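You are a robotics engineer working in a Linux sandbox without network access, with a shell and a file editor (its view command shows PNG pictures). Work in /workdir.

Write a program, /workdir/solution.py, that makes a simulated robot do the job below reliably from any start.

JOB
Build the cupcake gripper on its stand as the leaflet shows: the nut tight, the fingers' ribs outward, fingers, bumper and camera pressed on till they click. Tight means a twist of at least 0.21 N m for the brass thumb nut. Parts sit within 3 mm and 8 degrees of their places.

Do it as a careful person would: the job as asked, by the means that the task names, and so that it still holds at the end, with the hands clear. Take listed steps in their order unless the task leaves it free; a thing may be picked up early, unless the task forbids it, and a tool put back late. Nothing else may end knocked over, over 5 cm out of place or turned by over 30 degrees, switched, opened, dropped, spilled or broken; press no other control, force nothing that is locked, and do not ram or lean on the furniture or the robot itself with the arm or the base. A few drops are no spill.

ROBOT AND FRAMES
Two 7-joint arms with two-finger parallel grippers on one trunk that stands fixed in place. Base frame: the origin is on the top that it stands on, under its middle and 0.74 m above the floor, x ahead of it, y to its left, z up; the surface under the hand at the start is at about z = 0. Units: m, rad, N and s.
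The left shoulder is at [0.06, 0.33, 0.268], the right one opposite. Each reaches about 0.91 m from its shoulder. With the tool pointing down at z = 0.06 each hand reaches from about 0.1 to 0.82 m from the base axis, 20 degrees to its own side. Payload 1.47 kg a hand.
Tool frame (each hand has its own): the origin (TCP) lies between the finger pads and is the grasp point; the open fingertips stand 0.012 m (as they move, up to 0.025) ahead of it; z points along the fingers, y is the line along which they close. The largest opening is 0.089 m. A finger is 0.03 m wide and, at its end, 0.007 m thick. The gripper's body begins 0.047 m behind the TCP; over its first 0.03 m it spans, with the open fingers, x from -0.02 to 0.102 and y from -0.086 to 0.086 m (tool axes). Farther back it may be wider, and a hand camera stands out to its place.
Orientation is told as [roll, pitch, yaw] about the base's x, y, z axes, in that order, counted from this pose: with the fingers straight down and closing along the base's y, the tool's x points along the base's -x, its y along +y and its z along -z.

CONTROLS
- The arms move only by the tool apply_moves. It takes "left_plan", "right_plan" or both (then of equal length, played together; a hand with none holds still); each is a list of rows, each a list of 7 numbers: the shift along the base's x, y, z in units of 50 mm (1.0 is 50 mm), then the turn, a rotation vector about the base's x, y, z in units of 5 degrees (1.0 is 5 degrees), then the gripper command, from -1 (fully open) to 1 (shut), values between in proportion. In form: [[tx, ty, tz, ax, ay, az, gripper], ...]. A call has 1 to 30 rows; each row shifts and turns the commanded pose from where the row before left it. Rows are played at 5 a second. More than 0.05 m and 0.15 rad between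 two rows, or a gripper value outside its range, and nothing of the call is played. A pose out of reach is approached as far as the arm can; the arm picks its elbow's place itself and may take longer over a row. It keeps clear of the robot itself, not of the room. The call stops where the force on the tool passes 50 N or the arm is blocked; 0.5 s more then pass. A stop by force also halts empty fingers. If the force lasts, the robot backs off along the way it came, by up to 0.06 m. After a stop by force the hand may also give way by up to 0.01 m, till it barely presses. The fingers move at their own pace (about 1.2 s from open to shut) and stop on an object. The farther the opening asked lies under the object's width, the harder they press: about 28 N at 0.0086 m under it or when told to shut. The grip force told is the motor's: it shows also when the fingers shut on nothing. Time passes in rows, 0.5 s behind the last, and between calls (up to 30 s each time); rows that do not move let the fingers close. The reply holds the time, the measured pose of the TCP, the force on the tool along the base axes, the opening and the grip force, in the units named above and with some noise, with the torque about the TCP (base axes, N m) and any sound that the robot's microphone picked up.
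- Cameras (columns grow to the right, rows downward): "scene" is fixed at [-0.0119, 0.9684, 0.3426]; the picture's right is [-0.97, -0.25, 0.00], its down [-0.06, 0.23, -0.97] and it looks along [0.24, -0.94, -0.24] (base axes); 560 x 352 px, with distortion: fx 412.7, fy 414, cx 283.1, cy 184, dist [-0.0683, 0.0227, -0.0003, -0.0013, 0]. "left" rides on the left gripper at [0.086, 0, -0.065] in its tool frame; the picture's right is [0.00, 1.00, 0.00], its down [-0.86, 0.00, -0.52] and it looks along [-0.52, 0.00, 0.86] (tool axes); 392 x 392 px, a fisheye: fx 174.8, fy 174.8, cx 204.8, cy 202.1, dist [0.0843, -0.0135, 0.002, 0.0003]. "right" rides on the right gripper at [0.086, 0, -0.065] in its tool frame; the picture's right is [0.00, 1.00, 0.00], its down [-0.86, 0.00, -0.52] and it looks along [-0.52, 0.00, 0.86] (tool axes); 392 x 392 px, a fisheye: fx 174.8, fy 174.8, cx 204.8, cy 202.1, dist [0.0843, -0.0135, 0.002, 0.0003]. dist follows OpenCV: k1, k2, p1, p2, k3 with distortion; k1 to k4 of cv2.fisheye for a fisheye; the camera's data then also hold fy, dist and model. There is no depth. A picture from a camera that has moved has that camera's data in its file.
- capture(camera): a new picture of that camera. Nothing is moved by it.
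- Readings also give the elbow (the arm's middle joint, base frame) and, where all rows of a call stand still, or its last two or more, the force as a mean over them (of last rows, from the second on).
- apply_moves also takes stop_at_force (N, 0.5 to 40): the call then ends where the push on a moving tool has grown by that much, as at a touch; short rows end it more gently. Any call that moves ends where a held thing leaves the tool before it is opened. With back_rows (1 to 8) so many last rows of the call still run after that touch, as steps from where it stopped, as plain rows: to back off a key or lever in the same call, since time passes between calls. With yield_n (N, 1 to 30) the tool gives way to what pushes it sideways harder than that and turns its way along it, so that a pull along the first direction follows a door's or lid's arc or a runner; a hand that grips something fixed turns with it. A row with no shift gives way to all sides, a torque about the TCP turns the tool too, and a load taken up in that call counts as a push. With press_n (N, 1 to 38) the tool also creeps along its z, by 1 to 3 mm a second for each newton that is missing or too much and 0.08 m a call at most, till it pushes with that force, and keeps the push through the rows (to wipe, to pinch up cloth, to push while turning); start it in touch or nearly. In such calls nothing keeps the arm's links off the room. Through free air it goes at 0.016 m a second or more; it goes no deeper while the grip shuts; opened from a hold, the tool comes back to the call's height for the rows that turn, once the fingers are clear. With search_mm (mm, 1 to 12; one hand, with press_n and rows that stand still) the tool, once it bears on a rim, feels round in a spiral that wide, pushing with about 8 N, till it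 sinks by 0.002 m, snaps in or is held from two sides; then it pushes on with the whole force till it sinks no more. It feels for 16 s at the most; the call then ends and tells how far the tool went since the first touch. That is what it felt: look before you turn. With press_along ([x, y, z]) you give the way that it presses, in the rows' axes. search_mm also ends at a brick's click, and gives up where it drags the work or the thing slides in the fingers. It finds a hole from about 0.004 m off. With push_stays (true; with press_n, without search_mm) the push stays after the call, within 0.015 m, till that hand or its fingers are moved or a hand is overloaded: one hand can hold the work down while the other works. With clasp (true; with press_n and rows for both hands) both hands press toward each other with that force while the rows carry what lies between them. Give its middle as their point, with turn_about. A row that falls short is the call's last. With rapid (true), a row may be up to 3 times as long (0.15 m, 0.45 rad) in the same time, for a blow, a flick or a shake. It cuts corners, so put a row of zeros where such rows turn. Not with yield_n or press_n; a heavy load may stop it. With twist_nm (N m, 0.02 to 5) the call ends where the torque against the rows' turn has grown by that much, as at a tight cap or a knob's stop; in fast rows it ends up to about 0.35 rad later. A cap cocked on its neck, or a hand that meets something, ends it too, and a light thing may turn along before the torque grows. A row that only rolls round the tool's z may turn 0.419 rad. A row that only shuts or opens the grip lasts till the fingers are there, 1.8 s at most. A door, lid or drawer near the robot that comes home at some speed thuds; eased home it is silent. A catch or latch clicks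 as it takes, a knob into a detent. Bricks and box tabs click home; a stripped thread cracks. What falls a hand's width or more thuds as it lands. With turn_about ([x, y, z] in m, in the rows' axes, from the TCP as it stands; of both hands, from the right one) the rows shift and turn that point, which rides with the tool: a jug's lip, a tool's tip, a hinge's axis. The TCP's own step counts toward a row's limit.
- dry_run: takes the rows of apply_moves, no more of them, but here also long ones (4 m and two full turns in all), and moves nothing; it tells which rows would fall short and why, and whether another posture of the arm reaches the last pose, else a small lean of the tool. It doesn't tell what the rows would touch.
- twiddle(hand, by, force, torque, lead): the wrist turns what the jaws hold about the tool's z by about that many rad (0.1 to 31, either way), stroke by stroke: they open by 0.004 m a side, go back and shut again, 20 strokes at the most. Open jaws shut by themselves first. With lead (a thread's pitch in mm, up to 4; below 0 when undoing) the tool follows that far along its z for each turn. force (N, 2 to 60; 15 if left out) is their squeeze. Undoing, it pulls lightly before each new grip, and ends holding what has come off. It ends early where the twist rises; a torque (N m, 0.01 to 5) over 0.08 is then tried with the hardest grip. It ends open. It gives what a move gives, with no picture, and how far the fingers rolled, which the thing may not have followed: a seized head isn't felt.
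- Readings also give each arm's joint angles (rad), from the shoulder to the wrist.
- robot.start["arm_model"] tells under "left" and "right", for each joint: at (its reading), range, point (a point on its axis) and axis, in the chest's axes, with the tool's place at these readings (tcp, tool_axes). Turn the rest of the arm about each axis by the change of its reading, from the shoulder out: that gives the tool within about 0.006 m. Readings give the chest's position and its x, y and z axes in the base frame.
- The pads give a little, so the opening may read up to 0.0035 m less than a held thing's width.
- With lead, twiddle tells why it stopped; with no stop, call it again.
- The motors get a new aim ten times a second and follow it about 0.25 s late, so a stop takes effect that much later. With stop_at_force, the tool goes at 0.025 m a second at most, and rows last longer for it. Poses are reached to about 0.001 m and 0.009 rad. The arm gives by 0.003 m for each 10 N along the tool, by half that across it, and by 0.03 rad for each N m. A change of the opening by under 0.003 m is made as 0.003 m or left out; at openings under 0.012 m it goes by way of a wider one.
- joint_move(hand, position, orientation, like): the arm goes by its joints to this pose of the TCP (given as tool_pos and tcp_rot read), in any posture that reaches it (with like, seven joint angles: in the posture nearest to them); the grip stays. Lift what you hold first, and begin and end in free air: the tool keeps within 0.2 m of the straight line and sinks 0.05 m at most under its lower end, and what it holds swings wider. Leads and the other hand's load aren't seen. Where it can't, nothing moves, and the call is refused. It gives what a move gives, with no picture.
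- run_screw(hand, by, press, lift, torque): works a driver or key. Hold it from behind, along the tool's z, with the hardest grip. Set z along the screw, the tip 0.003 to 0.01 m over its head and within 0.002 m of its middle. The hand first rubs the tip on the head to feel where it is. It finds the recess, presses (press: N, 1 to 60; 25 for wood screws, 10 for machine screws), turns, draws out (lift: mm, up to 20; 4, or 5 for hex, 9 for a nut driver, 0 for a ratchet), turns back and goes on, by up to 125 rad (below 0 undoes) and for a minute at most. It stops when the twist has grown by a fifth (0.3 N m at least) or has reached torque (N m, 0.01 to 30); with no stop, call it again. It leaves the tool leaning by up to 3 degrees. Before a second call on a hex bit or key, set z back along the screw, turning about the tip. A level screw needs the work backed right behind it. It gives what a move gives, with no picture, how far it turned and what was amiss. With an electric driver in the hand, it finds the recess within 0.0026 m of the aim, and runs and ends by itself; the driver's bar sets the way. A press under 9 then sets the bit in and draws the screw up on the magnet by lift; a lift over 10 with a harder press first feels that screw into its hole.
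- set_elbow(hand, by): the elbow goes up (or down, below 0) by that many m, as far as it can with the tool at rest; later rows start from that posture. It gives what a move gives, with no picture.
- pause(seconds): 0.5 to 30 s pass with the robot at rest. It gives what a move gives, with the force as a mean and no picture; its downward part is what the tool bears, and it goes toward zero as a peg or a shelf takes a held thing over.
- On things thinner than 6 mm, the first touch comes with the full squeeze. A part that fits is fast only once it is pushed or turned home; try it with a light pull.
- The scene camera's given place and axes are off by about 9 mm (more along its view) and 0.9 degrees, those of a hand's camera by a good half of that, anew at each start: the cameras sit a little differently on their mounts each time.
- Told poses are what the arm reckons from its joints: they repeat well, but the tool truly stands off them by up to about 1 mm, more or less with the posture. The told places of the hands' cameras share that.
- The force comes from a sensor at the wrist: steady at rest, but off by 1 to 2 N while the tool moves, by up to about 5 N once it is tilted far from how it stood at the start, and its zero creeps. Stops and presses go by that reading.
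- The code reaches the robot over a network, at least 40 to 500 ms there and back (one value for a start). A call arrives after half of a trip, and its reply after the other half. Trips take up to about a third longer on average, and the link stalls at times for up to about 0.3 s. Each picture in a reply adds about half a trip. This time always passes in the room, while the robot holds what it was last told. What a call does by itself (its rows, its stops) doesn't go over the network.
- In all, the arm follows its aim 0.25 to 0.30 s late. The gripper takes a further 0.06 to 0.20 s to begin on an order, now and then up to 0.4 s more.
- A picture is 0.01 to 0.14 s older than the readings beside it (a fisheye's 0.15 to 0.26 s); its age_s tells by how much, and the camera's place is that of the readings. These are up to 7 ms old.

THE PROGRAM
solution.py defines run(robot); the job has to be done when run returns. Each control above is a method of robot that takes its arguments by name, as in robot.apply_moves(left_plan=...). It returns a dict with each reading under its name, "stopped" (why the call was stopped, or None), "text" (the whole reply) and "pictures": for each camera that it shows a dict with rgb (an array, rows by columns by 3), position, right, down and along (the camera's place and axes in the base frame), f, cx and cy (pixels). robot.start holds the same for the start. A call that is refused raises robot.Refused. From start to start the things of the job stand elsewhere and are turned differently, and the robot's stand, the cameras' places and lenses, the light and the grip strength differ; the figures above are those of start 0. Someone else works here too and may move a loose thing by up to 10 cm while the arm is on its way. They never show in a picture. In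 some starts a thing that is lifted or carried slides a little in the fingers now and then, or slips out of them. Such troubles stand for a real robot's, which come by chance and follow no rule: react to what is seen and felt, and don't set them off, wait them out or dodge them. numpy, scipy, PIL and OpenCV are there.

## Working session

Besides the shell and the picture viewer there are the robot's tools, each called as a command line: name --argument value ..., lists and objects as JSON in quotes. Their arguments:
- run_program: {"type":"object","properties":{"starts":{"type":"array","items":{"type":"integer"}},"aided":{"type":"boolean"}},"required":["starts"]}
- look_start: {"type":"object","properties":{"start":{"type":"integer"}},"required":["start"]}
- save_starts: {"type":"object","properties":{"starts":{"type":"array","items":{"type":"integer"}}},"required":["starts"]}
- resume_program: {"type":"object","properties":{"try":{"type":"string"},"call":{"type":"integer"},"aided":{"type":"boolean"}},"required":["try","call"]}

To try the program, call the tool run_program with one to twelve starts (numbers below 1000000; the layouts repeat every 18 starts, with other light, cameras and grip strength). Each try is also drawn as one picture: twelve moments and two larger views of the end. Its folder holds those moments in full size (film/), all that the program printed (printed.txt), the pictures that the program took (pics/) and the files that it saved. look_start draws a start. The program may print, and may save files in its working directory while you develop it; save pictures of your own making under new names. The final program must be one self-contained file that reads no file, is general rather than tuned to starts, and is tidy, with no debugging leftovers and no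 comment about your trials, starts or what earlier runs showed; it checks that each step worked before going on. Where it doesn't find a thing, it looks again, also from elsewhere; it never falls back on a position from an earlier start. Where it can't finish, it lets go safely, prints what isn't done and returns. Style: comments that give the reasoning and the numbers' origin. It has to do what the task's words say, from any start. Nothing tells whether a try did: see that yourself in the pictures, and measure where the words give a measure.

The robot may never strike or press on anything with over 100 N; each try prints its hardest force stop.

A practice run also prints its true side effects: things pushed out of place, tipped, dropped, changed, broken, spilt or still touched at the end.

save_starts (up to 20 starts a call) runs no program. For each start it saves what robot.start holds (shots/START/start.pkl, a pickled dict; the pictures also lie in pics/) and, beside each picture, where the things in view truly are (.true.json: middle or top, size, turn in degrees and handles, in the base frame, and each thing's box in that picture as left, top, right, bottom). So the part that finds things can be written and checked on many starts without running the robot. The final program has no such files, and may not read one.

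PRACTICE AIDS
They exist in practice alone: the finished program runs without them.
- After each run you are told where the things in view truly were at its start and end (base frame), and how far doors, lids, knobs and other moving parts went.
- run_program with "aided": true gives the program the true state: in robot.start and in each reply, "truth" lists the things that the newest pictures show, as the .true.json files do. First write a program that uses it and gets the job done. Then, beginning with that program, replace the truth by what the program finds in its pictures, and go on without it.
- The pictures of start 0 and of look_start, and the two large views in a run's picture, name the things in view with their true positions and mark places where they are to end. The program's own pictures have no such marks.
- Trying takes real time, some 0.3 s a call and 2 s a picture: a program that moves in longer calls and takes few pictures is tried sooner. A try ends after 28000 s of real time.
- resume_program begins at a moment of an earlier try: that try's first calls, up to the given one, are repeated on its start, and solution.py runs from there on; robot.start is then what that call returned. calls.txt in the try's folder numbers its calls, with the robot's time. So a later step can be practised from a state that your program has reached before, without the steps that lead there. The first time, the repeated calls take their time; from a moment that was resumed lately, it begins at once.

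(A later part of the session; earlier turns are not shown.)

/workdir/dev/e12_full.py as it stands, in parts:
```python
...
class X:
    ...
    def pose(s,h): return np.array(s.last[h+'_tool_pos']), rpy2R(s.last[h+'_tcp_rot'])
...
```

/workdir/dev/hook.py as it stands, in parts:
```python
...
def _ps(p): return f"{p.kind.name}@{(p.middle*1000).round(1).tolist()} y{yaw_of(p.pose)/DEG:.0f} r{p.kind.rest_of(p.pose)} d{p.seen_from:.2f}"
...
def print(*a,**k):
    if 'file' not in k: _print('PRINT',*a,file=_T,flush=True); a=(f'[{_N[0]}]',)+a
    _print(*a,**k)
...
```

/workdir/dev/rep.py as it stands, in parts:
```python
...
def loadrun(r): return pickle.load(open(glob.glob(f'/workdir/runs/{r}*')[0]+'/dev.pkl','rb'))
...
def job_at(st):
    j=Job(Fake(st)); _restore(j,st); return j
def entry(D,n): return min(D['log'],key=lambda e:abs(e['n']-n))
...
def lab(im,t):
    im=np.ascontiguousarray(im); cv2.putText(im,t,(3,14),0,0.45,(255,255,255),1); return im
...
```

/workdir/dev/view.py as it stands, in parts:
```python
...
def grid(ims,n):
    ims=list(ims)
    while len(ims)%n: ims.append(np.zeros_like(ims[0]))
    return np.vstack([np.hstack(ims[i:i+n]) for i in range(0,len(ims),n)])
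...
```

```bash
cd /workdir && cat src/50_arm.py src/70_body.py
```

```text
# --------------------------------------------------------------------------
# The arms: kinematics, and room to move
# --------------------------------------------------------------------------

FINGERS_DOWN = np.diag([-1.0, 1.0, -1.0])       # the tool's axes at roll, pitch and yaw 0
LIMIT_MARGIN = 0.15     # rad; nearer to a joint's end the arm swings its elbow about

# Balls that cover the links, for each joint those that it carries: mm from the shoulder with all
# joints at 0, for the right arm. The left is its mirror image. Each link is cranked to one side.
LINKS = [[(0, 0, 0), (0, 40, 0)],
         [(0, 82, 0), (0, 84, 55), (0, 82, 110), (0, 40, 135), (0, 0, 140)],
         [(0, 0, 190), (12, 0, 240), (52, 8, 293), (52, -38, 293)],
         [(52, -85, 293), (15, -90, 333), (-22, -85, 368), (-25, -42, 380), (-25, 0, 380), (-25, 0, 432)],
         [(-25, 0, 485), (-25, -25, 530), (-25, -55, 580), (-25, -60, 635)],
         [(-25, 0, 635), (-63, 0, 640), (-101, 0, 635), (-101, 0, 685), (-101, 0, 732)]]
CARRIER = np.repeat(np.arange(6), [len(link) for link in LINKS])
LINK_RADII = np.where(CARRIER < 4, 52, 47) * MM
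LINK_BALL = Shape(rod(55, (-50, 50), 'white', sides=8))     # as it is drawn
LINK_SPARE = 8 * MM     # the leaflet's place is known to about that
# The robot's own guard stops an arm 12 mm from a link, and a hand about 75 mm from a column's axis.
GUARD = 14 * MM
GUARDED = [Thing(Shape(rod(75, (0, 330), 'white', sides=16)), column.pose) for column in ROBOT_BODY[1:]]


class Arm:
    """One arm as the chain of joint axes in robot.start. All methods take stacks of postures."""

    def __init__(self, start, hand):
        model = start['arm_model'][hand]
        chest = frame(np.array(start['chest axes']).T, start['chest position'])
        self.at = np.array(model['at'])
        self.low, self.high = np.array(model['range']).T + [[LIMIT_MARGIN], [-LIMIT_MARGIN]]
        self.low[3] = 0.55      # the elbow is straight at 0.40
        self.low[5] = 0.2       # the wrist at 0; bent the other way, the camera comes near the forearm
        self.points = carried(chest, np.array(model['point']))
        self.axes = np.array([chest[:3, :3] @ unit(a) for a in model['axis']])
        self.tool = chest @ frame(np.array(model['tool_axes']).T, model['tcp'])
        self.crosses = np.array([np.cross(np.eye(3), a) for a in self.axes])
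        self.shoulder = self.points[0]
        upright = self.shoulder + np.vstack(LINKS) * (MM, MM if hand == 'right' else -MM, MM)
        self.balls = np.array([carried(inverse(motion), ball[None])[0]
                               for motion, ball in zip(self.motions(np.zeros(7))[0, CARRIER], upright)])

    def motions(self, q):
        """How what each joint carries has moved from where it was at the start."""
        q = np.atleast_2d(q)
        sines, versines = np.sin(q - self.at)[..., None, None], 1 - np.cos(q - self.at)[..., None, None]
        moved = np.tile(np.eye(4), (len(q), 7, 1, 1))
        moved[..., :3, :3] += sines * self.crosses + versines * (self.crosses @ self.crosses)
        moved[..., :3, 3] = self.points - (moved[..., :3, :3] @ self.points[..., None])[..., 0]
        for j in range(1, 7):
            moved[:, j] = moved[:, j - 1] @ moved[:, j]
        return moved

    def chain(self, q):
        """The tool's frames, and a point on each joint's axis and that axis."""
        moved = self.motions(q)
        points, axes = ((moved[..., :3, :3] @ v[..., None])[..., 0] for v in (self.points, self.axes))
        return moved[:, 6] @ self.tool, points + moved[..., :3, 3], axes

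    def reach(self, target, q, rounds, swivel=None):
        """Least-norm steps toward a pose, as the robot's own controller takes them. With
        `swivel`, the spare freedom draws the third joint there. Gives postures and which are good."""
        q = np.array(q, float)
        for done in range(rounds):
            tool, points, axes = self.chain(q)
            error = np.hstack([target[:3, 3] - tool[:, :3, 3], 0.3 * Rotation.from_matrix(
                target[:3, :3] @ tool[:, :3, :3].transpose(0, 2, 1)).as_rotvec()])
            jacobian = np.concatenate([np.cross(axes, tool[:, None, :3, 3] - points), 0.3 * axes], 2)
            step = np.zeros_like(q)
            if swivel is not None and done < rounds - 6:
                step[:, 2] = 0.5 * (swivel - q[:, 2])
            square = jacobian.transpose(0, 2, 1) @ jacobian + 1e-4 * np.eye(6)
            step += (jacobian @ np.linalg.solve(square, (error - (step[:, None] @ jacobian)[:, 0])[..., None]))[..., 0]
            q += step / np.maximum(1, abs(step).max(1, keepdims=True) / 0.4)
        if swivel is not None:
            q = wrap(q - (self.low + self.high) / 2) + (self.low + self.high) / 2
        return q, (np.linalg.norm(error, axis=1) < MM) & self.allows(q)

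    def allows(self, q):
        return ((q > self.low) & (q < self.high)).all(-1)

    def azimuth(self, point):
        """The first joint's angle that faces a point."""
        return np.arctan2(point[1] - self.shoulder[1], point[0] - self.shoulder[0]) * np.sign(self.axes[0, 2])

    def postures(self, target):
        """Postures for a pose, the most natural first: elbow up, wrist straight, joints off their ends."""
        wrist = target[:3, 3] - 0.247 * target[:3, 2]       # the wrist's axis lies 76 mm beside this
        if np.linalg.norm(wrist - self.shoulder) > 0.73:
            return np.zeros((0, 7))
        seeds = np.array([[self.azimuth(wrist), 0.1, swivel, 1.9, roll, 1.1, 0]
                          for swivel in (0, -0.7, 0.7, -1.4, 1.4) for roll in (0, -1.5, 1.5, 3)])
        tool = self.chain(seeds)[0]
        seeds[:, 6] = np.arctan2(tool[:, :3, 1] @ target[:3, 0], tool[:, :3, 0] @ target[:3, 0])
        seeds[:, 6] *= np.sign(self.axes[6] @ self.tool[:3, 2])
        q, good = self.reach(target, seeds, 30, swivel=seeds[:, 2])
        q = q[good][np.unique(q[good].round(1), axis=0, return_index=True)[1]]
        return q[np.argsort(self.strain(q))]

    def strain(self, q):
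        room = np.minimum(q - self.low, self.high - q)
        return abs(q[..., 2]) + 0.5 * abs(q[..., 4]) + 0.1 * abs(q[..., 6]) + 3 * np.maximum(0, 0.4 - room).sum(-1)

    def follow(self, q, poses):
        """The postures that straight moves through these poses lead to from each of q,
        as [pose, q], and which of q get through."""
        trail, good = [], np.ones(len(q), bool)
        for pose in poses:
            moved, fine = self.reach(pose, q, 5)
            good &= fine & (abs(moved - q).max(1) < 0.4)
            q = moved
            trail.append(q)
        return np.array(trail), good

    def links(self, q):
        """The tool's frames, and the middles of the balls that stand for the links."""
        moved = self.motions(q)
        carriers = moved[:, CARRIER]
        return moved[:, 6] @ self.tool, (carriers[..., :3, :3] @ self.balls[..., None])[..., 0] + carriers[..., :3, 3]


PALM_SKIN = PALM.skin(18 * MM)
JAW_SKINS = JAW.pieces[0].skin(6 * MM), JAW.pieces[1].skin(14 * MM)


def hand_points(opening):
    """Points on the gripper (tool frame) and their radii; the sparse ones have 3 mm to spare."""
    pads, links = (np.vstack([carried(jaw, skin) for jaw in jaw_frames(opening)]) for skin in JAW_SKINS)
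    points = np.vstack([pads, links, PALM_SKIN])
    return points, np.where(np.arange(len(points)) < len(pads), 0, 3 * MM)


def gaps(points, radii, things, enough=0.04, table=True):
    """For each set of balls [set, ball], its least distance from the things and the table."""
    radii = np.broadcast_to(radii, points.shape[:2])
    least = np.minimum((points[..., 2] - radii).min(1) if table else np.full(len(points), enough), enough)
    low, high, widest = points.min((0, 1)), points.max((0, 1)), radii.max()
    for thing in things:
        middle, reach = thing.middle, thing.shape.radius + enough
        if np.linalg.norm(middle - middle.clip(low, high)) < reach + widest:
            near = ((points - middle) ** 2).sum(-1) < (reach + radii) ** 2
            np.minimum.at(least, np.nonzero(near)[0], thing.distance(points[near]) - radii[near])
    return least


def ball_gaps(points, radii, others, other_radii):
    """The same against other balls [set, ball]."""
    squares = (points ** 2).sum(-1)[..., None] + (others ** 2).sum(-1)[:, None] - 2 * points @ others.transpose(0, 2, 1)
    return (np.sqrt(squares.clip(0)) - radii[:, None] - other_radii).min((1, 2))


def straight(a, b, step=0.01, angle=0.08):
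    """Poses on the straight way from a to b, without a."""
    twist = rotation_between(a, b)
    shift = b[:3, 3] - a[:3, 3]
    count = max(1, int(np.ceil(max(np.linalg.norm(shift) / step, np.linalg.norm(twist) / angle) - 1e-6)))
    return [frame(turn(t * twist) @ a[:3, :3], a[:3, 3] + t * shift) for t in np.arange(1, count + 1) / count]


def through(poses, step=0.01):
    """Poses along a chain of straight ways, with its start."""
    return np.array([poses[0]] + [p for a, b in zip(poses, poses[1:]) for p in straight(a, b, step)])


class Room:
    """What one arm, with its hand at an opening and perhaps a load, has to keep clear of."""

    def __init__(self, arm, things, opening, load=None, other_arm=None):
        self.arm, self.things, self.other_arm = arm, things, other_arm
        self.points, self.radii = hand_points(opening)
        self.hand, self.hand_radii = self.points[::2], self.radii[::2]
        if load is not None:
            self.points, self.radii = np.vstack([self.points, load]), np.r_[self.radii, np.zeros(len(load))]

    def hand_gaps(self, tools):
        return np.minimum(gaps(carried(tools, self.points), self.radii, self.things),
                          gaps(carried(tools, self.hand), self.hand_radii, GUARDED, table=False))

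    def body_gaps(self, q):
        """The links against the things, and links and hand against the arms."""
        tool, balls = self.arm.links(q)
        hand, radii = carried(tool, self.hand), LINK_RADII + LINK_SPARE
        shoulder, inner, wrist = CARRIER < 2, CARRIER < 4, CARRIER == 5
        aside = [t for t in self.things if np.linalg.norm(t.pose[:2, 3] - self.arm.shoulder[:2]) > 0.02]
        least = np.minimum.reduce([
            gaps(balls[:, ~shoulder], radii[~shoulder], self.things + GUARDED),
            gaps(balls[:, shoulder], radii[shoulder], aside),
            ball_gaps(hand, self.hand_radii, balls[:, inner], LINK_RADII[inner] + GUARD),
            ball_gaps(balls[:, wrist], radii[wrist], balls[:, shoulder], LINK_RADII[shoulder] + GUARD)])
        if self.other_arm is not None:
            others, other_radii = self.other_arm
            least = np.minimum(least, ball_gaps(np.hstack([balls, hand]), np.r_[radii, self.hand_radii],
                                                others[None], other_radii))
        return least

    def allows(self, q, ends):
        """Which postures keep the hand 30 mm clear, and the links 5 mm. Over one of the `ends`
        (tool, hand's gap, links' gap) that has less, it need only get better by 1 mm for each
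        5 mm that the hand goes aside; a turn counts by what it moves 0.1 m away."""
        tools, for_hand, for_links = self.arm.chain(q)[0], 0.03, 5 * MM
        for end, hand_gap, body_gap in ends:
            aside = np.linalg.norm(tools[:, :2, 3] - end[:2, 3], axis=1) \
                + 0.1 * Rotation.from_matrix(tools[:, :3, :3] @ end[:3, :3].T).magnitude()
            for_hand = np.minimum(for_hand, hand_gap - 2 * MM + aside / 5)
            for_links = np.minimum(for_links, body_gap - 2 * MM + aside / 5)
        return (self.hand_gaps(tools) > for_hand) & (self.body_gaps(q) > for_links)

    def is_free(self, a, b, ends):
        """Whether the straight way in joint space is allowed. Most bad ways fail on a coarse first pass."""
        q = np.linspace(a, b, int(abs(b - a).max() / 0.025) + 5)
        return self.allows(q[2::5], ends).all() and self.allows(q, ends).all()

    def stops(self, q, goal, directions):
        """Postures for a way that begins or ends at q: along straight lines from there, and
        drawn in toward a high posture."""
        tool, stops = self.arm.chain(q)[0][0], []
        for direction in directions:
            trail, _ = self.arm.follow([q], [shifted(tool, far * direction) for far in np.arange(1, 13) * 0.02])
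            stops += list(trail[2::3, 0])
        for first, last in ((q[0], q[6]), (q[0], goal[6]), (0.0, q[6])):
            high = np.array([first, *HIGH_POSTURE, last])
            stops += [high, (q + high) / 2]
        return [stop for stop in stops if self.arm.allows(stop)]

    def ends(self, *postures):
        q = np.array(postures)
        tools = self.arm.chain(q)[0]
        return list(zip(tools, self.hand_gaps(tools), self.body_gaps(q)))

    def route(self, start, goal):
        """Postures from start to goal between which the joints can move straight, or None.
        If rising won't get the hand out of a tight spot, it may slant off to any side."""
        ends = self.ends(start, goal)
        for directions in ([EZ], [EZ] + [turn(a * EZ) @ unit((2, 0, 1)) for a in np.arange(0, 360, 45) * DEG]):
            stops = np.array(self.stops(start, goal, directions) + self.stops(goal, goal, directions))
            way = self.shortest(np.vstack([start, goal, stops[self.allows(stops, ends)]]), ends)
            if way is not None:
                return way
        return None

    def way_out(self, start):
        """Postures that lead out of a tight spot. Each step is the best of 80 small random ones:
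        the roomiest, and the nearest to the high posture."""
        way, ends, chance = [start], self.ends(start), np.random.default_rng()
        high = np.array([0, *HIGH_POSTURE, start[6]])
        for _ in range(60):
            trials = way[-1] + chance.normal(0, 0.03, (80, 7)) * (1, 1, 1, 1, 2, 2, 2)
            trials = trials[self.arm.allows(trials) & self.allows(trials, ends)]
            if len(trials):
                room = self.hand_gaps(self.arm.chain(trials)[0]) + self.body_gaps(trials)
                best = trials[np.argmax(room - 0.1 * np.linalg.norm(trials - high, axis=1))]
                if len(way) > 1 and self.is_free(way[-2], best, ends):
                    way[-1] = best
                elif self.is_free(way[-1], best, ends):
                    way.append(best)
        return way

    def shortest(self, nodes, ends):
        """The shortest free way from the first posture to the second by way of the others.
        A leg is only checked when a shortest way wants it."""
        lengths = np.linalg.norm((nodes[:, None] - nodes) * (1, 1, 0.7, 0.7, 0.4, 0.4, 0.25), axis=2) + 0.15
        checked = set()
        for _ in range(400):
            before = dijkstra(lengths, indices=0, return_predecessors=True)[1]
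            if before[1] < 0:
                return None
            way = [1]
            while way[0]:
                way.insert(0, before[way[0]])
            for i, j in zip(way, way[1:]):
                if (i, j) not in checked and not self.is_free(nodes[i], nodes[j], ends):
                    lengths[i, j] = lengths[j, i] = np.inf
                    break
                checked.add((i, j))
            else:
                return nodes[way]
        return None


# Joints 2 to 6 with the fingers down, 0.4 m up: drawn in to 0.3 m from the shoulder, and
# 0.42 m out, where the elbow doesn't stand back toward the other arm.
HIGH_POSTURE = [-0.6, 0, 2.05, 0, 1.69]
IDLE_POSTURE = [-0.1, 0, 1.6, 0, 1.7]


# --------------------------------------------------------------------------
# The robot's calls, in frames
# --------------------------------------------------------------------------

class Body:
    """Each arm's told poses are off by about 1 mm; `bias` brings both into one frame at the stand."""

    def __init__(self, robot):
        self.robot, self.reading = robot, robot.start
        self.arms = {hand: Arm(robot.start, hand) for hand in HANDS}
        self.asked = dict.fromkeys(HANDS, OPEN)     # the openings last asked for
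        self.correction = dict.fromkeys(HANDS, np.eye(4))
        self.bias = dict.fromkeys(HANDS, np.zeros(3))
        self.clicked = False

    def call(self, name, **arguments):
        self.reading = getattr(self.robot, name)(**arguments)
        self.clicked |= any(line.startswith('heard') and ('snap' in line or 'click' in line)
                            for line in self.reading['text'].splitlines())
        return self.reading['stopped']

    def tool(self, hand):
        rot = Rotation.from_euler('xyz', self.reading[hand + '_tcp_rot']).as_matrix() @ FINGERS_DOWN
        return frame(rot, self.reading[hand + '_tool_pos'] - self.bias[hand])

    def joints(self, hand):
        return np.array(self.reading[hand + '_joint angles'])

    def width(self, hand):
        return self.reading[hand + '_width']

    def squeeze(self, hand):
        return self.reading[hand + '_grasp_force']

    def off(self, hand, pose):
        """How far the tool is from a pose, a turn counting by what it moves 0.06 m away."""
        tool = self.tool(hand)
        return max(np.linalg.norm(tool[:3, 3] - pose[:3, 3]), 0.06 * np.linalg.norm(rotation_between(tool, pose)))

    def play(self, hand, twists, **options):
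        """Plays rows of (shift, turn) in m and rad; gives why it stopped early, or None."""
        grip = float(np.clip(1 - 2 * self.asked[hand] / OPEN, -1, 1))
        rows = [[*map(float, twist / np.repeat([0.05, 5 * DEG], 3)), grip] for twist in twists]
        for first in range(0, len(rows), 30):
            stopped = self.call('apply_moves', **{hand + '_plan': rows[first:first + 30]}, **options)
            if stopped:
                return stopped
        return None

    def move(self, hand, *poses, step=0.015, **options):
        """Straight moves from pose to pose. A last row at rest lets the arm, which lags by 0.3 s, catch up."""
        way = through([self.tool(hand), *poses], step)
        twists = [np.r_[b[:3, 3] - a[:3, 3], rotation_between(a, b)] for a, b in zip(way, way[1:])]
        return self.play(hand, twists + [np.zeros(6)], **options)

    def settle(self, hand, pose, **options):
        """A move ends up to 1.5 mm off; one or two more bring that to about 0.5 mm."""
        for _ in range(3):
            stopped = self.move(hand, pose, **options)
            if stopped or self.off(hand, pose) < 0.6 * MM:
                break
        return stopped

    def set_jaws(self, hand, opening):
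        if opening != self.asked[hand]:
            self.asked[hand] = opening
            self.play(hand, np.zeros((3, 6)))

    def swing(self, hand, posture):
        """Moves the joints to a posture, in legs so short that the robot takes each straight.
        Gives why it stopped early, or None."""
        start = self.joints(hand)
        for q in np.linspace(start, posture, int(abs(posture - start)[:6].max() / 0.9) + 2)[1:]:
            tools = self.arms[hand].chain(np.linspace(self.joints(hand), q, 9)[1:])[0]
            angles = Rotation.from_matrix(tools[-1, :3, :3] @ FINGERS_DOWN).as_euler('xyz')
            try:
                stopped = self.call('joint_move', hand=hand, position=(tools[-1, :3, 3] + self.bias[hand]).tolist(),
                                    orientation=angles.tolist(), like=q.tolist())
            except self.robot.Refused:
                # Moves by the joints are refused with wide margins: lead the tool along the same way.
                stopped = self.move(hand, *tools, stop_at_force=15) or (self.off(hand, tools[-1]) > 0.01 and 'it fell short')
            if stopped:
                return stopped
        return None

    def balls(self, hand, posture):
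        """An arm with its open hand as balls that the other must keep out of: (middles, radii)."""
        tool, balls = self.arms[hand].links(posture)
        points = carried(tool[0], hand_points(OPEN)[0][::6])
        return np.vstack([balls[0], points]), np.r_[LINK_RADII, np.full(len(points), 25 * MM)] + GUARD

    def view(self, hand, picture=None):
        """A new picture of a hand's camera (or one of this moment), with the robot's own parts marked."""
        view = View(picture or self.robot.capture(camera=hand)['pictures'][hand])
        view.hand = hand
        for side in HANDS:
            view.own += gripper_things(self.tool(side), self.width(side), BARE_PALM if side == hand else PALM)
            view.own += [Thing(LINK_BALL, frame(pos=p)) for p in self.arms[side].links(self.joints(side))[1][0, :-2]]
        return self.corrected(view)

    def corrected(self, view):
        view.pose = shifted(view.told @ self.correction[view.hand], -self.bias[view.hand])
        return view
```

```bash
cd /workdir && cat src/60_plan.py; sed -n '/^STATE 414/,/^434/p' runs/032_start69/trace.txt | cut -c1-200 | head -20
```

```text
# --------------------------------------------------------------------------
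# Planning one move of a part: where to take it, with which hand, and where to put it
# --------------------------------------------------------------------------

class Step:
    """One step of the leaflet. `pinches` are the kind's pinches for it, `tips` the heights on
    the part where the fingertips may end. Above the table: `rim` is where the part's underside
    meets what it goes onto, `depth` where the hand takes it, `seat` where it ends."""

    def __init__(self, kind, pinches, tips, rim, depth, seat, press, clicks=False, lean=0):
        self.kind, self.pinches = KINDS[kind], KINDS[kind].pinches[pinches]
        self.tips, self.rim, self.depth, self.seat = (np.array(v) * MM for v in (tips, rim, depth, seat))
        self.press, self.clicks, self.lean = press, clicks, lean * DEG


# The disc is let go on the stud, since the mounts are in the jaws' way below that. The nut
# slides down to where the thread takes. Clicks take 20 to 25 N; a loose fit only needs feeling for.
# For the camera the hand leans outward, which keeps it 10 mm off the fingers.
STEPS = [Step('hub', slice(2), (2, 4), 122, 66, 66, 8),
         Step('mount', slice(1), (16, 17.5, 19), 81, 68, 68, 10),
         Step('disc', slice(12), (3, 4.5), 122, 96.5, 87, 8),
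         Step('nut', slice(12), (4, 6), 122, 103, 103, 8),
         Step('bumper', slice(12), (3, 6), 122, 114, 114, 20, clicks=True),
         Step('finger', slice(1), (30,), 106, 97, 97, 25, clicks=True),
         Step('camera', slice(12), (16, 20), 50, 40, 40, 25, clicks=True, lean=16)]

LEAST_GAP = 1.4 * MM        # for the pads: parts and stand are known to about 1 mm
HOVER = 0.06                # the way back from a grip; from there the camera sees the part whole
MOST_LEAN = 66 * DEG        # of the tool from straight down


def grip_frame(pinch, approach, side, along=0.0, depth=0.0):
    """The tool in the part's frame, the pads' tips `depth` past the pinch's point."""
    closing = side * pinch.axis
    across = np.cross(closing, approach)
    return frame(np.column_stack([across, closing, approach]),
                 pinch.point + along * across + (depth - tip_ahead(pinch.reads)) * approach)


def fitting_grips(step):
    """The grips from above by which a part is put in its place, as (pinch, frames, worths)."""
    for pinch, side in itertools.product(step.pinches, (1, -1)):
        approach = turn(-side * step.lean * pinch.axis) @ -EZ
        frames = [grip_frame(pinch, approach, side, depth=pinch.point[2] - tips) for tips in step.tips]
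        yield pinch, np.array(frames), 1 - 0.1 * np.arange(len(frames))


def turning_angle(pinch, rest, new_rest):
    """By how much a part turns about the jaws' line from one rest to the other, or None if it can't."""
    up, new_up = rest[2, :3], new_rest[2, :3]
    if abs(up @ pinch.axis) > 0.35 or abs((up - new_up) @ pinch.axis) > 0.35:
        return None
    angle = np.arctan2(np.cross(up, new_up) @ pinch.axis, up @ new_up - (up @ pinch.axis) * (new_up @ pinch.axis))
    return angle if abs(angle) < 2 * MOST_LEAN - 20 * DEG else None


def moves_to_upright(kind):
    """For each rest, how often the part has to be turned over till it is upright."""
    links = [[any(turning_angle(p, a, b) is not None for p in kind.pinches) for b in kind.rests] for a in kind.rests]
    return dijkstra(np.array(links, float), indices=0)


def moving_grips(part, new_rest):
    """Grips by which a part can be set down in a rest, the least leaning first."""
    kind, found = part.kind, []
    rest = frame(part.pose[:3, :3], (0, 0, part.pose[2, 3]))
    offsets = np.array(list(itertools.product(np.arange(-12, 13, 2), np.arange(-3, 20)))) * MM
    for pinch in kind.pinches:
        angle = turning_angle(pinch, rest, kind.rests[new_rest])
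        if angle is None:
            continue
        down = -unit(rest[2, :3] - (rest[2, :3] @ pinch.axis) * pinch.axis)
        for lean in angle / 2 + np.array([0, 10, -10, 20, -20, 35, -35, 45, -45, 55, -55, 65, -65]) * DEG:
            worst = max(abs(lean), abs(lean - angle))
            if worst < (DEG if pinch.wedged else MOST_LEAN):
                found += [(worst / 1.5 - pinch.worth, len(found) + n, pinch, turn(lean * pinch.axis) @ down, side)
                          for n, side in enumerate((1, -1))]
    for _, _, pinch, approach, side in sorted(found, key=lambda f: f[:2]):
        base = grip_frame(pinch, approach, side)
        across, ahead = (pinch.patch @ base[:3, [0, 2]]).T[:, None] - offsets.T[..., None]
        covered = ((abs(across) < PAD_HALF_WIDTH) & (ahead < 0) & (ahead > -PAD_LENGTH)).mean(1)
        worths = covered - 15 * abs(offsets[:, 0]) - 3 * offsets[:, 1]
        frames = np.tile(base, (len(offsets), 1, 1))
        frames[:, :3, 3] += offsets @ base[:3, [0, 2]].T
        good = (covered > 0.3) & ((offsets[:, 0] == 0) | (not pinch.wedged))
        points, radii = hand_points(pinch.reads)
        for lying in (rest, kind.rests[new_rest]):      # the hand has to stay above the table in both
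            lowest = (points @ (lying[2, :3] @ base[:3, :3]) - radii).min()
            good &= frames[:, :, 3] @ lying[2] + lowest > LEAST_GAP + 0.3 * MM
        best = np.nonzero(good)[0][np.argsort(-worths[good])][:60]
        if len(best):
            yield pinch, frames[best], worths[best]


def has_failed(failed, hand, tool):
    return any(h == hand and np.linalg.norm(pose[:3, 3] - tool[:3, 3]) < 0.015
               and np.linalg.norm(rotation_between(pose, tool)) < 8 * DEG for h, pose in failed)


class Reach:
    """One visit of a hand, to take a part or to leave it: the tool's poses on the way in and
    on the way out, the postures at their far ends, and how wide the jaws stand while empty."""

    def __init__(self, hand, way_in, way_out, opening, first, last, cost):
        self.hand, self.way_in, self.way_out, self.opening = hand, way_in, way_out, opening
        self.first, self.last, self.cost = first, last, cost
        self.is_open = None         # whether there are ways to it and from it, once that is known

    @property
    def tool(self):
        return self.way_in[-1]


class Move:
    """A part's move: its grip, the two visits, where it ends, and whether that is its place."""

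    def __init__(self, pinch, grip, take, leave, goal, final):
        self.pinch, self.grip, self.take, self.leave, self.goal, self.final = pinch, grip, take, leave, goal, final


class Planner:
    """Plans for one part among the things as they now stand."""

    def __init__(self, arms, parked, things, stand, spots, failed):
        self.arms, self.parked, self.things, self.stand = arms, parked, things, stand
        self.spots, self.failed = spots, failed      # free places on the table; (hand, pose) that failed
        self.seat_visits = {}

    def room(self, hand, opening, extra=(), load=None):
        return Room(self.arms[hand], self.things + list(extra), opening, load, self.parked[hand])

    def visit(self, hand, way_in, way_out, opening, gap):
        """The best posture in which an arm gets along both ways, as a Reach, or None."""
        arm, tool = self.arms[hand], way_in[-1]
        if has_failed(self.failed, hand, tool) or has_failed(self.failed, hand, way_in[0]):
            return None
        q = arm.postures(tool)
        if not len(q):
            return None
        inward, good_in = arm.follow(q, through(way_in[::-1], 0.015))
        outward, good_out = arm.follow(q, through(way_out, 0.015))
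        room, best = self.room(hand, opening), None
        for index in np.nonzero(good_in & good_out)[0][:8]:
            trail = np.vstack([inward[:, index], outward[:, index]])
            body = room.body_gaps(trail).min()
            cost = arm.strain(trail).max() + 60 * max(0, 0.015 - body) + 200 * max(0, 5 * MM - gap)
            if body > 0 and (best is None or cost < best.cost):
                best = Reach(hand, way_in, way_out, opening, inward[-1, index], outward[-1, index], cost)
                if body > 0.015:
                    break
        return best

    def takes(self, part, pinch, frames, worths, hands=HANDS):
        """For the best of these grips that has room: (grip, visit) for each hand that reaches it."""
        tools, best = part.pose @ frames, None
        shut = self.room(HANDS[0], pinch.reads).hand_gaps(tools)
        tools, frames, worths, shut = (v[shut > LEAST_GAP] for v in (tools, frames, worths, shut))
        for spare in (20, 12, 7) if len(tools) else ():
            opening = min(OPEN, pinch.width + spare * MM)
            empty = self.room(HANDS[0], opening, [part])
            gap = np.minimum(shut, empty.hand_gaps(tools))
            # The table is known better than anything else, so other things get more room.
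            beside = gaps(carried(tools, empty.points), empty.radii, self.things, 6 * MM, table=False)
            scores = np.where(gap > LEAST_GAP, worths + 60 * gap.clip(max=4 * MM) + 25 * beside + spare / 200, -np.inf)
            if scores.max() > (best[0] if best else -np.inf):
                best = scores.max(), scores.argmax(), opening, empty, beside[scores.argmax()]
        if best is None:
            return []
        _, index, opening, empty, gap = best
        tool, grip = tools[index], frames[index]
        back = -tool[:3, 2]
        outward = unit((part.middle - self.stand.pose[:3, 3]) * (1, 1, 0))
        ways_in = [[shifted(tool, HOVER * back), tool], [shifted(tool, HOVER * EZ), tool],
                   [shifted(tool, HOVER * EZ + 0.04 * outward), shifted(tool, 0.04 * outward), tool]]
        way_in = next((w for w in ways_in if empty.hand_gaps(through(w, 5 * MM)).min() > LEAST_GAP), None)
        # A part may touch its neighbour as it lies, or lie partly under the bracket.
        loaded = self.room(HANDS[0], pinch.reads, load=carried(inverse(grip), part.kind.skin))
        least = min(loaded.hand_gaps(tool[None])[0], 0) - 0.7 * MM
        aside = 3 * MM * EZ + 0.03 * outward
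        ways_out = [[tool, shifted(tool, HOVER * EZ)], [tool, shifted(tool, aside), shifted(tool, aside + HOVER * EZ)],
                    [tool, shifted(tool, HOVER * unit(back + EZ))], [tool, shifted(tool, 3 * MM * EZ), shifted(tool, HOVER * back)]]
        way_out = next((w for w in ways_out if loaded.hand_gaps(through(w, 4 * MM)).min() > least), None)
        if way_in is None or way_out is None:
            return []
        visits = [self.visit(hand, way_in, way_out, opening, gap) for hand in hands]
        return sorted(((grip, v) for v in visits if v), key=lambda pair: pair[1].cost)

    def leaves(self, hand, kind, pinch, grip, goal, rise):
        """The visit that brings a part down to a goal from `rise` above and backs off, or None."""
        tool = goal @ grip
        way_in = [shifted(tool, rise * EZ), tool]
        way_out = [tool, shifted(tool, -max(rise, HOVER) * tool[:3, 2])]
        gap = self.room(hand, pinch.reads).hand_gaps(through(way_in)).min()
        for spare in (16, 10, 6) if gap > LEAST_GAP else ():
            opening = min(OPEN, pinch.width + spare * MM)
            free = self.room(hand, opening, [Thing(kind.shape, goal)]).hand_gaps(through(way_out)).min()
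            if free > LEAST_GAP:
                return self.visit(hand, way_in, way_out, opening, min(gap, free))
        return None

    def is_open(self, visit, part, pinch, grip, taking):
        """Whether the arm gets to a visit from the high posture, and back there."""
        if visit.is_open is None:
            high = np.array([0, *HIGH_POSTURE, visit.first[6]])
            empty = self.room(visit.hand, visit.opening, [part])
            loaded = self.room(visit.hand, pinch.reads, load=carried(inverse(grip), part.kind.skin))
            before, after = (empty, loaded) if taking else (loaded, empty)
            visit.is_open = before.route(visit.first, high) is not None and after.route(visit.last, high) is not None
        return visit.is_open

    def fitting(self, part, step, seats, first_only=False):
        """The best move of an upright part straight to one of the seats, or None."""
        moves, rise = [], step.rim - step.depth + 0.04
        for pinch, frames, worths in fitting_grips(step):
            for grip, take in self.takes(part, pinch, frames, worths):
                for seat in seats:
                    goal = shifted(seat, (step.depth - step.seat) * EZ)
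                    key = (take.hand, *np.round(goal @ grip, 3).ravel())
                    if key not in self.seat_visits:
                        self.seat_visits[key] = self.leaves(take.hand, part.kind, pinch, grip, goal, rise)
                    if self.seat_visits[key]:
                        moves.append(Move(pinch, grip, take, self.seat_visits[key], goal, True))
            if moves and first_only:
                return moves[0]
        moves.sort(key=lambda m: m.take.cost + 2 * m.leave.cost + 0.2 * np.linalg.norm(m.take.last - m.leave.first))
        return next((m for m in moves if self.is_open(m.take, part, m.pinch, m.grip, True)
                     and self.is_open(m.leave, Part(part.kind, m.goal, 0), m.pinch, m.grip, False)), None)

    def better_rests(self, part):
        counts = moves_to_upright(part.kind)
        return [r for r in np.argsort(counts) if counts[r] < counts[part.kind.rest_of(part.pose)]]

    def gets_on(self, part, step, seats):
        """Whether a part that lay so could then be fitted, or at least turned toward upright."""
        if part.kind.rest_of(part.pose) == 0:
            return self.fitting(part, step, seats, first_only=True) is not None
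        return any(self.takes(part, *grips) for rest in self.better_rests(part)
                   for grips in itertools.islice(moving_grips(part, rest), 8))

    def places(self, hand, kind, pinch, grip, rest, posture):
        """Ways to set a held part down in a rest, as (visit, goal): up to four for each free
        spot, those that strain the arm last."""
        loaded, strained = self.room(hand, pinch.reads, load=carried(inverse(grip), kind.skin)), []

        def usable(ways):
            return (way for way in ways if self.is_open(way[0], Part(kind, way[1], 0), pinch, grip, False))
        for spot in self.spots:
            goals = [kind.lying(rest, spot, yaw) for yaw in np.arange(0, 360, 30) * DEG]
            clear = gaps(carried(np.array(goals) @ grip, loaded.points), loaded.radii, self.things, table=False)
            ways = [(self.leaves(hand, kind, pinch, grip, goal, 0.05), goal) for goal, gap in zip(goals, clear) if gap > 0.012]
            ways = sorted((way for way in ways if way[0]),
                          key=lambda way: way[0].cost + 0.3 * np.linalg.norm(posture - way[0].first))[:4]
            strained += [way for way in ways if way[0].cost > 2.5]
            yield from usable(way for way in ways if way[0].cost <= 2.5)
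        yield from usable(sorted(strained, key=lambda way: way[0].cost))

    def setting_down(self, part, rest, step, seats):
        """A move to a free place on the table, in a given rest, from where the job gets on."""
        takes = ((pinch, grip, take) for pinch, frames, worths in moving_grips(part, rest)
                 for grip, take in self.takes(part, pinch, frames, worths) if self.is_open(take, part, pinch, grip, True))
        for pinch, grip, take in itertools.islice(takes, 16):
            for leave, goal in self.places(take.hand, part.kind, pinch, grip, rest, take.last):
                if self.gets_on(Part(part.kind, goal, 0), step, seats):
                    return Move(pinch, grip, take, leave, goal, False)
        return None

    def next_move(self, part, step, seats):
        """Fit the part if that can be done now; else turn it toward upright; else move it into the open."""
        rest = part.kind.rest_of(part.pose)
        move = self.fitting(part, step, seats) if rest == 0 else None
        for new_rest in self.better_rests(part) + [rest]:
            move = move or self.setting_down(part, new_rest, step, seats)
        return move
STATE 414 finger
CHOSE finger@[780.4, -242.6, 11.2] y21 r2 d0.17 right pinch1 lean10 open44 cost1.0/1.8 final=False goal[292.0, -301.5, 12.3] cpu72
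415 joint l dq=0.01 q=[0.9, 0.5, 0.0, 1.3, -0.0, 1.4, 0.1] p [432.3, -164.4, 255.9] r [-0.1, 0.0, 134.6] F [0.0, 0.1, 0.2] Tz 0.0 w 36.0 0.0
416 joint l dq=0.07 q=[0.5, -0.0, -0.1, 1.7, 0.0, 1.4, 0.1] p [480.4, 119.6, 350.5] r [0.1, 0.2, 161.0] F [0.1, 0.2, 0.4] Tz -0.01 w 36.0 0.0
417 joint l dq=0.04 q=[-0.2, -0.0, -0.1, 1.7, -0.0, 1.5, 0.1] p [505.6, 438.8, 367.0] r [0.0, -0.9, -158.5] F [0.2, 0.4, 0.1] Tz -0.01 w 36.0 0.2
418 joint l dq=0.09 q=[-0.8, -0.1, -0.1, 1.7, -0.0, 1.6, 0.1] p [323.2, 692.6, 383.0] r [0.1, -1.7, -118.3] F [0.0, 0.2, 0.4] Tz 0.0 w 36.0 0.1
419 joint l dq=0.13 q=[-1.5, -0.1, -0.1, 1.6, -0.0, 1.6, 0.1] p [25.5, 762.3, 399.1] r [-0.3, -2.4, -77.7] F [-0.1, 0.2, 0.5] Tz -0.01 w 36.0 0.1
420 joint l dq=0.11 q=[-2.2, -0.1, -0.1, 1.6, -0.0, 1.7, 0.1] p [-236.8, 626.4, 415.2] r [-0.2, -3.5, -37.1] F [0.0, 0.3, 0.6] Tz -0.01 w 36.0 0.0
421 joint r dq=0.02 q=[-1.4, 0.3, -0.1, 1.3, -0.1, 1.6, -2.0] p [92.0, -882.3, 344.7] r [-3.7, -3.4, -147.9] F [-0.3, 0.4, 0.1] Tz 0.01 w 39.9 0.1
422 joint r dq=0.02 q=[-0.6, 0.7, -0.0, 1.0, -0.1, 1.4, -1.9] p [575.5, -740.4, 232.4] r [-2.7, -7.6, -108.1] F [-0.3, 0.5, 0.1] Tz 0.03 w 39.9 0.1
423 joint r dq=0.03 q=[0.2, 1.1, 0.0, 0.7, -0.2, 1.3, -1.7] p [770.8, -210.9, 89.6] r [-0.2, -10.1, -68.9] F [-0.2, 0.2, 0.3] Tz 0.0 w 39.9 0.2
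424 apply r n=3 d=[0.0, 0.0, 0.0] g=0.01 p [770.6, -210.6, 92.1] r [0.0, -10.1, -68.8] F [-0.4, 0.0, 0.3] Tz 0.01 w 44.1 0.1
425 capture right
    ~ finger@[780.6, -242.2, 11.2] y22 r2 d0.17 by 0.6  truth[1.4, 0.2, -0.2] yaw21.0 tilt92
426 apply r stop_a=5 n=5 d=[-0.1, 0.2, -48.9] g=0.01 p [770.4, -211.0, 41.9] r [0.0, -10.1, -68.3] F [0.1, 0.2, 0.3] Tz 0.0 w 44.1 0.1
427 apply r stop_a=5 n=2 d=[0.1, 0.6, 1.3] g=0.01 p [770.4, -209.8, 43.7] r [0.0, -10.1, -68.3] F [-0.3, 0.0, 0.4] Tz 0.01 w 44.1 0.0
428 apply r stop_a=5 n=2 d=[0.1, -0.6, -0.5] g=0.01 p [770.6, -210.6, 43.5] r [0.1, -9.6, -68.8] F [-0.1, 0.3, 0.6] Tz 0.0 w 44.1 0.1
429 apply r stop_a=5 n=6 d=[-0.1, 0.2, -12.3] g=0.01 p [770.8, -211.0, 30.8] r [-0.1, -10.1, -68.3] F [0.0, 0.4, 0.3] Tz 0.0 w 44.1 0.0
430 apply r stop_a=5 n=2 d=[-0.3, 0.6, 0.4] g=0.01 p [770.6, -209.8, 30.5] r [-0.1, -10.1, -68.3] F [0.1, 0.5, 0.5] Tz -0.01 w 44.1 0.1
431 apply r stop_a=5 n=2 d=[-0.1, -0.6, 0.7] g=0.01 p [771.0, -211.1, 31.9] r [-0.1, -10.1, -68.7] F [0.0, 0.3, 0.3] Tz 0.0 w 44.1 0.0
```

```bash
cd /workdir && export OMP_NUM_THREADS=1; cat > tmp/x.py <<'E'
exec(open('dev/rep.py').read())
D=loadrun('032_start69')
for n in (425,440):
    e=entry(D,n); print(e['n'],e['hand']); j=job_at(e['state'])
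    for t in e['truth']: print('  ',t['name'],np.round(np.array(t['centre'])*1000),t['yaw'],t['tilt'])
    print([_ps(p) for p in j.scene.parts if not p.fitted], j.scene.leaflet.pose[:2,3], j.scene.board and j.scene.board.pose[:2,3])
ims=[lab(cv2.resize(entry(D,n)['pic']['rgb'],(600,600)),str(n)) for n in (396,440,443)]
wr('tmp/a.png',grid(ims,3))
E
python3 tmp/x.py; grep "^437 " runs/032_start69/calls.txt; sed -n '/^437/p' runs/032_start69/trace.txt; sed -n 435,440p runs/032_start69/calls.txt | cut -c1-400
```

```text
425 right
   orange cross hub [ 403. -135.   74.] 134.0 0
   white finger mount [ 373. -164.   87.] -136.0 0
   white finger mount [ 432. -165.   87.] -46.0 0
   white finger mount [ 433. -106.   87.] 45.0 0
   red clamp disc [ 403. -135.   91.] -20.0 0
   brass thumb nut [ 403. -134.  104.] -128.0 0
   green palm bumper [ 403. -134.  123.] -160.0 0
   black camera [ 581. -217.   12.] 129.0 90
   blue finger [ 607. -508.   11.] -86.0 92
   blue finger [ 433. -166.  136.] -45.0 0
   blue finger [ 782. -242.   11.] 21.0 92
   blue finger [ 405. -537.   11.] -167.0 92
   cupcake gripper leaflet [571.  72. 133.] -45.0 0
   scrap tray [-332.  672.   15.] -45.0 0
['camera@[579.8, -218.9, 12.0] y133 r1 d0.13', 'finger@[780.4, -242.6, 11.2] y21 r2 d0.27', 'finger@[606.2, -508.1, 11.2] y-86 r2 d0.18', 'finger@[404.2, -537.3, 11.2] y-167 r2 d0.29'] [0.50239988 0.00408294] [ 0.17183787 -0.03143139]
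442 right
   orange cross hub [ 403. -135.   74.] 134.0 0
   white finger mount [ 373. -164.   87.] -136.0 0
   white finger mount [ 432. -165.   87.] -46.0 0
   white finger mount [ 433. -106.   87.] 45.0 0
   white finger mount [ 374. -106.   87.] 134.0 0
   red clamp disc [ 403. -135.   91.] -20.0 0
   brass thumb nut [ 403. -134.  104.] -128.0 0
   green palm bumper [ 403. -134.  123.] -160.0 0
   black camera [ 581. -217.   12.] 129.0 90
   blue finger [ 607. -508.   11.] -86.0 92
   blue finger [ 433. -166.  136.] -45.0 0
   blue finger [ 275. -314.    8.] -100.0 104
   blue finger [ 405. -537.   11.] -167.0 92
   parts board [173. -32.   8.] -45.0 0
   scrap tray [-332.  672.   15.] -45.0 0
['camera@[579.8, -218.9, 12.0] y133 r1 d0.13', 'finger@[606.2, -508.1, 11.2] y-86 r2 d0.18', 'finger@[404.2, -537.3, 11.2] y-167 r2 d0.29'] [0.50239988 0.00408294] [ 0.17183787 -0.03143139]
437 1009.4 s joint_move
437 joint r dq=0.03 q=[0.0, -0.5, 0.0, 2.9, 0.1, 0.9, 0.5] p [297.0, -299.0, 93.9] r [-0.7, -8.6, 150.3] F [-0.5, -0.6, 4.5] Tz 0.01 w 0.9 0.1 stops so far: 1, the hardest at 50 N stopped (right hand): the force on the tool passed its limit at 50 N (the readings are from after the stop)
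435 1005.5 s joint_move
436 1007.4 s joint_move
437 1009.4 s joint_move
438 1012.8 s apply_moves
439 1015.1 s apply_moves
440 1016.3 s joint_move
```

View /workdir/tmp/a.png

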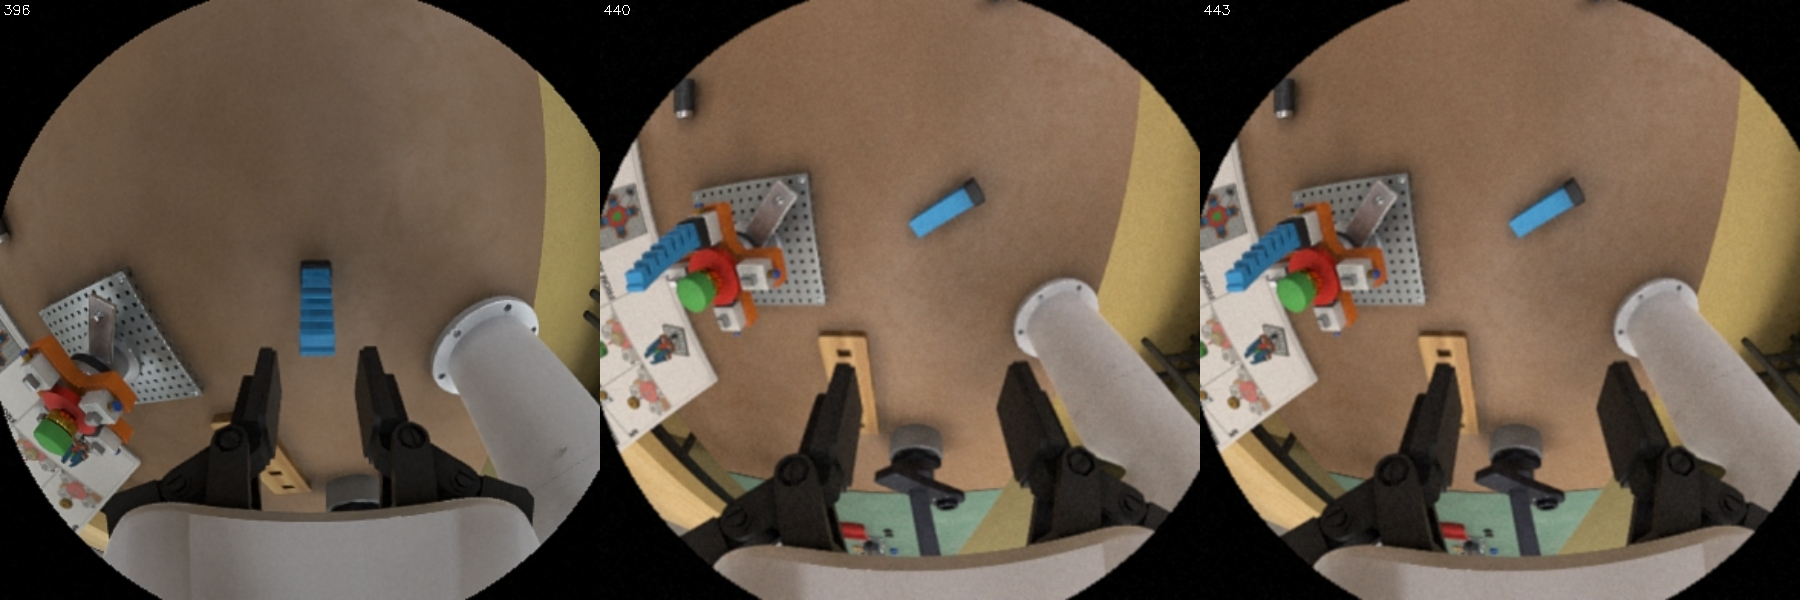

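```bash
cd /workdir && sed -n '/^STATE 442/,/^STATE 5[4-9]/p' runs/032_start69/trace.txt | grep -v "^[0-9]* [ja]" | cut -c1-170 | head -60; echo; sed -n '/^STATE 4[0-4]/,/^STATE 4[6-9]/p' runs/032_start65/trace.txt | grep -v "^[0-9]* [ja]" | cut -c1-170 | head -50; cat runs/032_start65/printed.txt
```

```text
STATE 442 finger
445 capture right
    ~ finger@[275.5, -310.9, 12.0] y-100 r1 d0.19 by 24.8  truth[-0.5, -3.1, -4.0] yaw-100.0 tilt104
CHOSE finger@[275.5, -310.9, 12.0] y-100 r1 d0.19 right pinch0 lean33 open40 cost1.2/1.0 final=False goal[480.0, -362.6, 0.0] cpu75
450 capture right
    ~ finger@[273.4, -316.2, 11.2] y176 r2 d0.17 by 25.8  truth[1.6, 2.2, -3.2] yaw-100.0 tilt104
PRINT Trying again: the finger is not where it was.
STATE 450 finger
CHOSE finger@[273.4, -316.2, 11.2] y176 r2 d0.17 left pinch1 lean26 open44 cost1.4/3.5 final=False goal[198.7, 177.7, 0.0] cpu79
462 capture left
    ~ finger@[275.1, -315.7, 7.7] y-101 r4 d0.16 by 25.8  truth[-0.1, 1.7, 0.3] yaw-100.0 tilt104
PRINT Trying again: the finger is not where it was.
STATE 462 finger
CHOSE finger@[275.1, -315.7, 7.7] y-101 r4 d0.16 right pinch0 lean42 open40 cost1.3/1.0 final=False goal[478.7, -357.7, 0.0] cpu81
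475 capture right
    ~ finger@[274.0, -315.7, 11.2] y176 r2 d0.16 by 25.7  truth[1.0, 1.7, -3.2] yaw-100.0 tilt104
PRINT Trying again: the finger is not where it was.
STATE 475 finger
CHOSE finger@[274.0, -315.7, 11.2] y176 r2 d0.16 right pinch1 lean26 open44 cost1.8/2.2 final=False goal[477.3, -360.0, 0.0] cpu84
479 capture right
    ~ finger@[275.3, -315.6, 7.7] y-100 r4 d0.15 by 25.7  truth[-0.3, 1.6, 0.3] yaw-100.0 tilt104
PRINT Trying again: the finger is not where it was.
STATE 479 finger
CHOSE finger@[275.3, -315.6, 7.7] y-100 r4 d0.15 left pinch0 lean42 open40 cost2.2/1.9 final=False goal[482.3, -361.3, 0.0] cpu87
492 capture left
    ~ finger@[273.5, -315.2, 11.2] y177 r2 d0.17 by 25.7  truth[1.5, 1.2, -3.2] yaw-100.0 tilt104
PRINT Trying again: the finger is not where it was.
STATE 492 finger
CHOSE finger@[273.5, -315.2, 11.2] y177 r2 d0.17 left pinch2 lean46 open38 cost2.6/1.2 final=False goal[481.3, -357.7, 0.0] cpu90
497 capture left
    ~ finger@[274.5, -314.9, 7.7] y-100 r4 d0.18 by 25.8  truth[0.5, 0.9, 0.3] yaw-100.0 tilt104
PRINT Trying again: the finger is not where it was.
STATE 497 finger
CHOSE finger@[274.5, -314.9, 7.7] y-100 r4 d0.18 left pinch0 lean0 open40 cost0.2/0.2 final=False goal[279.0, -292.9, 14.3] cpu94
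501 capture left
    ~ finger@[274.7, -315.0, 7.7] y-100 r4 d0.17 by 0.6  truth[0.3, 1.0, 0.3] yaw-100.0 tilt104
507 capture left
    HELD finger@[259.5, -259.9, 57.6] y-61 r4 d0.00 tilt104  truth[-0.5, -0.1, -0.6] yaw-60.0 tilt104
512 capture left
    ~ finger@[259.4, -260.2, 7.7] y-61 r4 d0.17 by 1.3  truth[0.6, 0.2, 0.3] yaw-60.0 tilt104
STATE 512 finger
CHOSE finger@[259.4, -260.2, 7.7] y-61 r4 d0.17 right pinch0 lean42 open40 cost1.5/1.6 final=False goal[258.7, -317.7, 0.0] cpu96
524 capture right
    ~ finger@[259.6, -260.1, 7.7] y-61 r4 d0.16 by 0.4  truth[0.4, 0.1, 0.3] yaw-60.0 tilt104
536 capture right
    HELD finger@[260.2, -320.3, 88.0] y120 r0 d0.00 tilt0  truth[-0.2, 0.3, -3.0] yaw120.0 tilt1
541 capture right
    ~ finger@[259.2, -320.0, 38.5] y122 r0 d0.16 by 1.9  truth[0.8, 1.0, 0.5] yaw120.0 tilt0
STATE 541 finger

STATE 416 finger
CHOSE finger@[222.1, -119.6, 11.2] y169 r2 d0.19 left pinch1 lean0 open44 cost0.1/0.6 final=False goal[258.5, -272.0, 12.3] cpu125
421 capture left
    ~ finger@[221.2, -120.7, 11.2] y169 r2 d0.18 by 1.6  truth[-0.2, -0.3, -0.2] yaw169.0 tilt92
431 capture left
    HELD finger@[280.0, -240.5, 60.8] y150 r2 d0.00 tilt92  truth[-1.0, 1.5, 0.2] yaw150.0 tilt91
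436 capture left
    ~ finger@[278.8, -238.5, 11.2] y150 r2 d0.18 by 2.0  truth[0.2, -0.5, -0.2] yaw150.0 tilt92
STATE 436 finger
CHOSE finger@[278.8, -238.5, 11.2] y150 r2 d0.18 right pinch1 lean26 open44 cost0.6/2.2 final=False goal[317.7, -281.3, 0.0] cpu127
447 capture right
    ~ finger@[211.0, -225.7, 11.2] y151 r2 d0.14 by 69.1  truth[2.0, 3.7, -0.2] yaw150.0 tilt92
PRINT Trying again: the finger is not where it was.
STATE 447 finger
CHOSE finger@[211.0, -225.7, 11.2] y151 r2 d0.14 right pinch1 lean26 open44 cost1.0/2.1 final=False goal[278.7, -242.3, 0.0] cpu129
451 capture right
    ~ finger@[214.2, -222.5, 11.2] y150 r2 d0.14 by 4.6  truth[-1.2, 0.5, -0.2] yaw150.0 tilt92
PRINT Trying again: the finger is not where it was.
STATE 451 finger
CHOSE finger@[214.2, -222.5, 11.2] y150 r2 d0.14 right pinch1 lean26 open44 cost1.0/2.1 final=False goal[278.7, -242.3, 0.0] cpu130
454 capture right
    ~ finger@[214.3, -222.2, 11.2] y150 r2 d0.14 by 0.4  truth[-1.3, 0.2, -0.2] yaw150.0 tilt92
464 capture right
    HELD finger@[280.5, -239.8, 88.1] y-120 r0 d0.00 tilt0  truth[-1.5, -1.2, -0.1] yaw-120.0 tilt0
469 capture right
    ~ camera@[444.3, -192.8, 12.0] y18 r1 d0.20 by 1.5  truth[-1.3, -0.2, -0.0] yaw23.0 tilt90
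    ~ finger@[279.5, -240.6, 38.5] y-117 r0 d0.14 by 1.6  truth[-0.5, -0.4, 0.5] yaw-120.0 tilt0
STATE 469 finger
[447] Trying again: the finger is not where it was.
[451] Trying again: the finger is not where it was.
[824] The gripper is built.
[829] calls 829 pics 134 cpu 189
```

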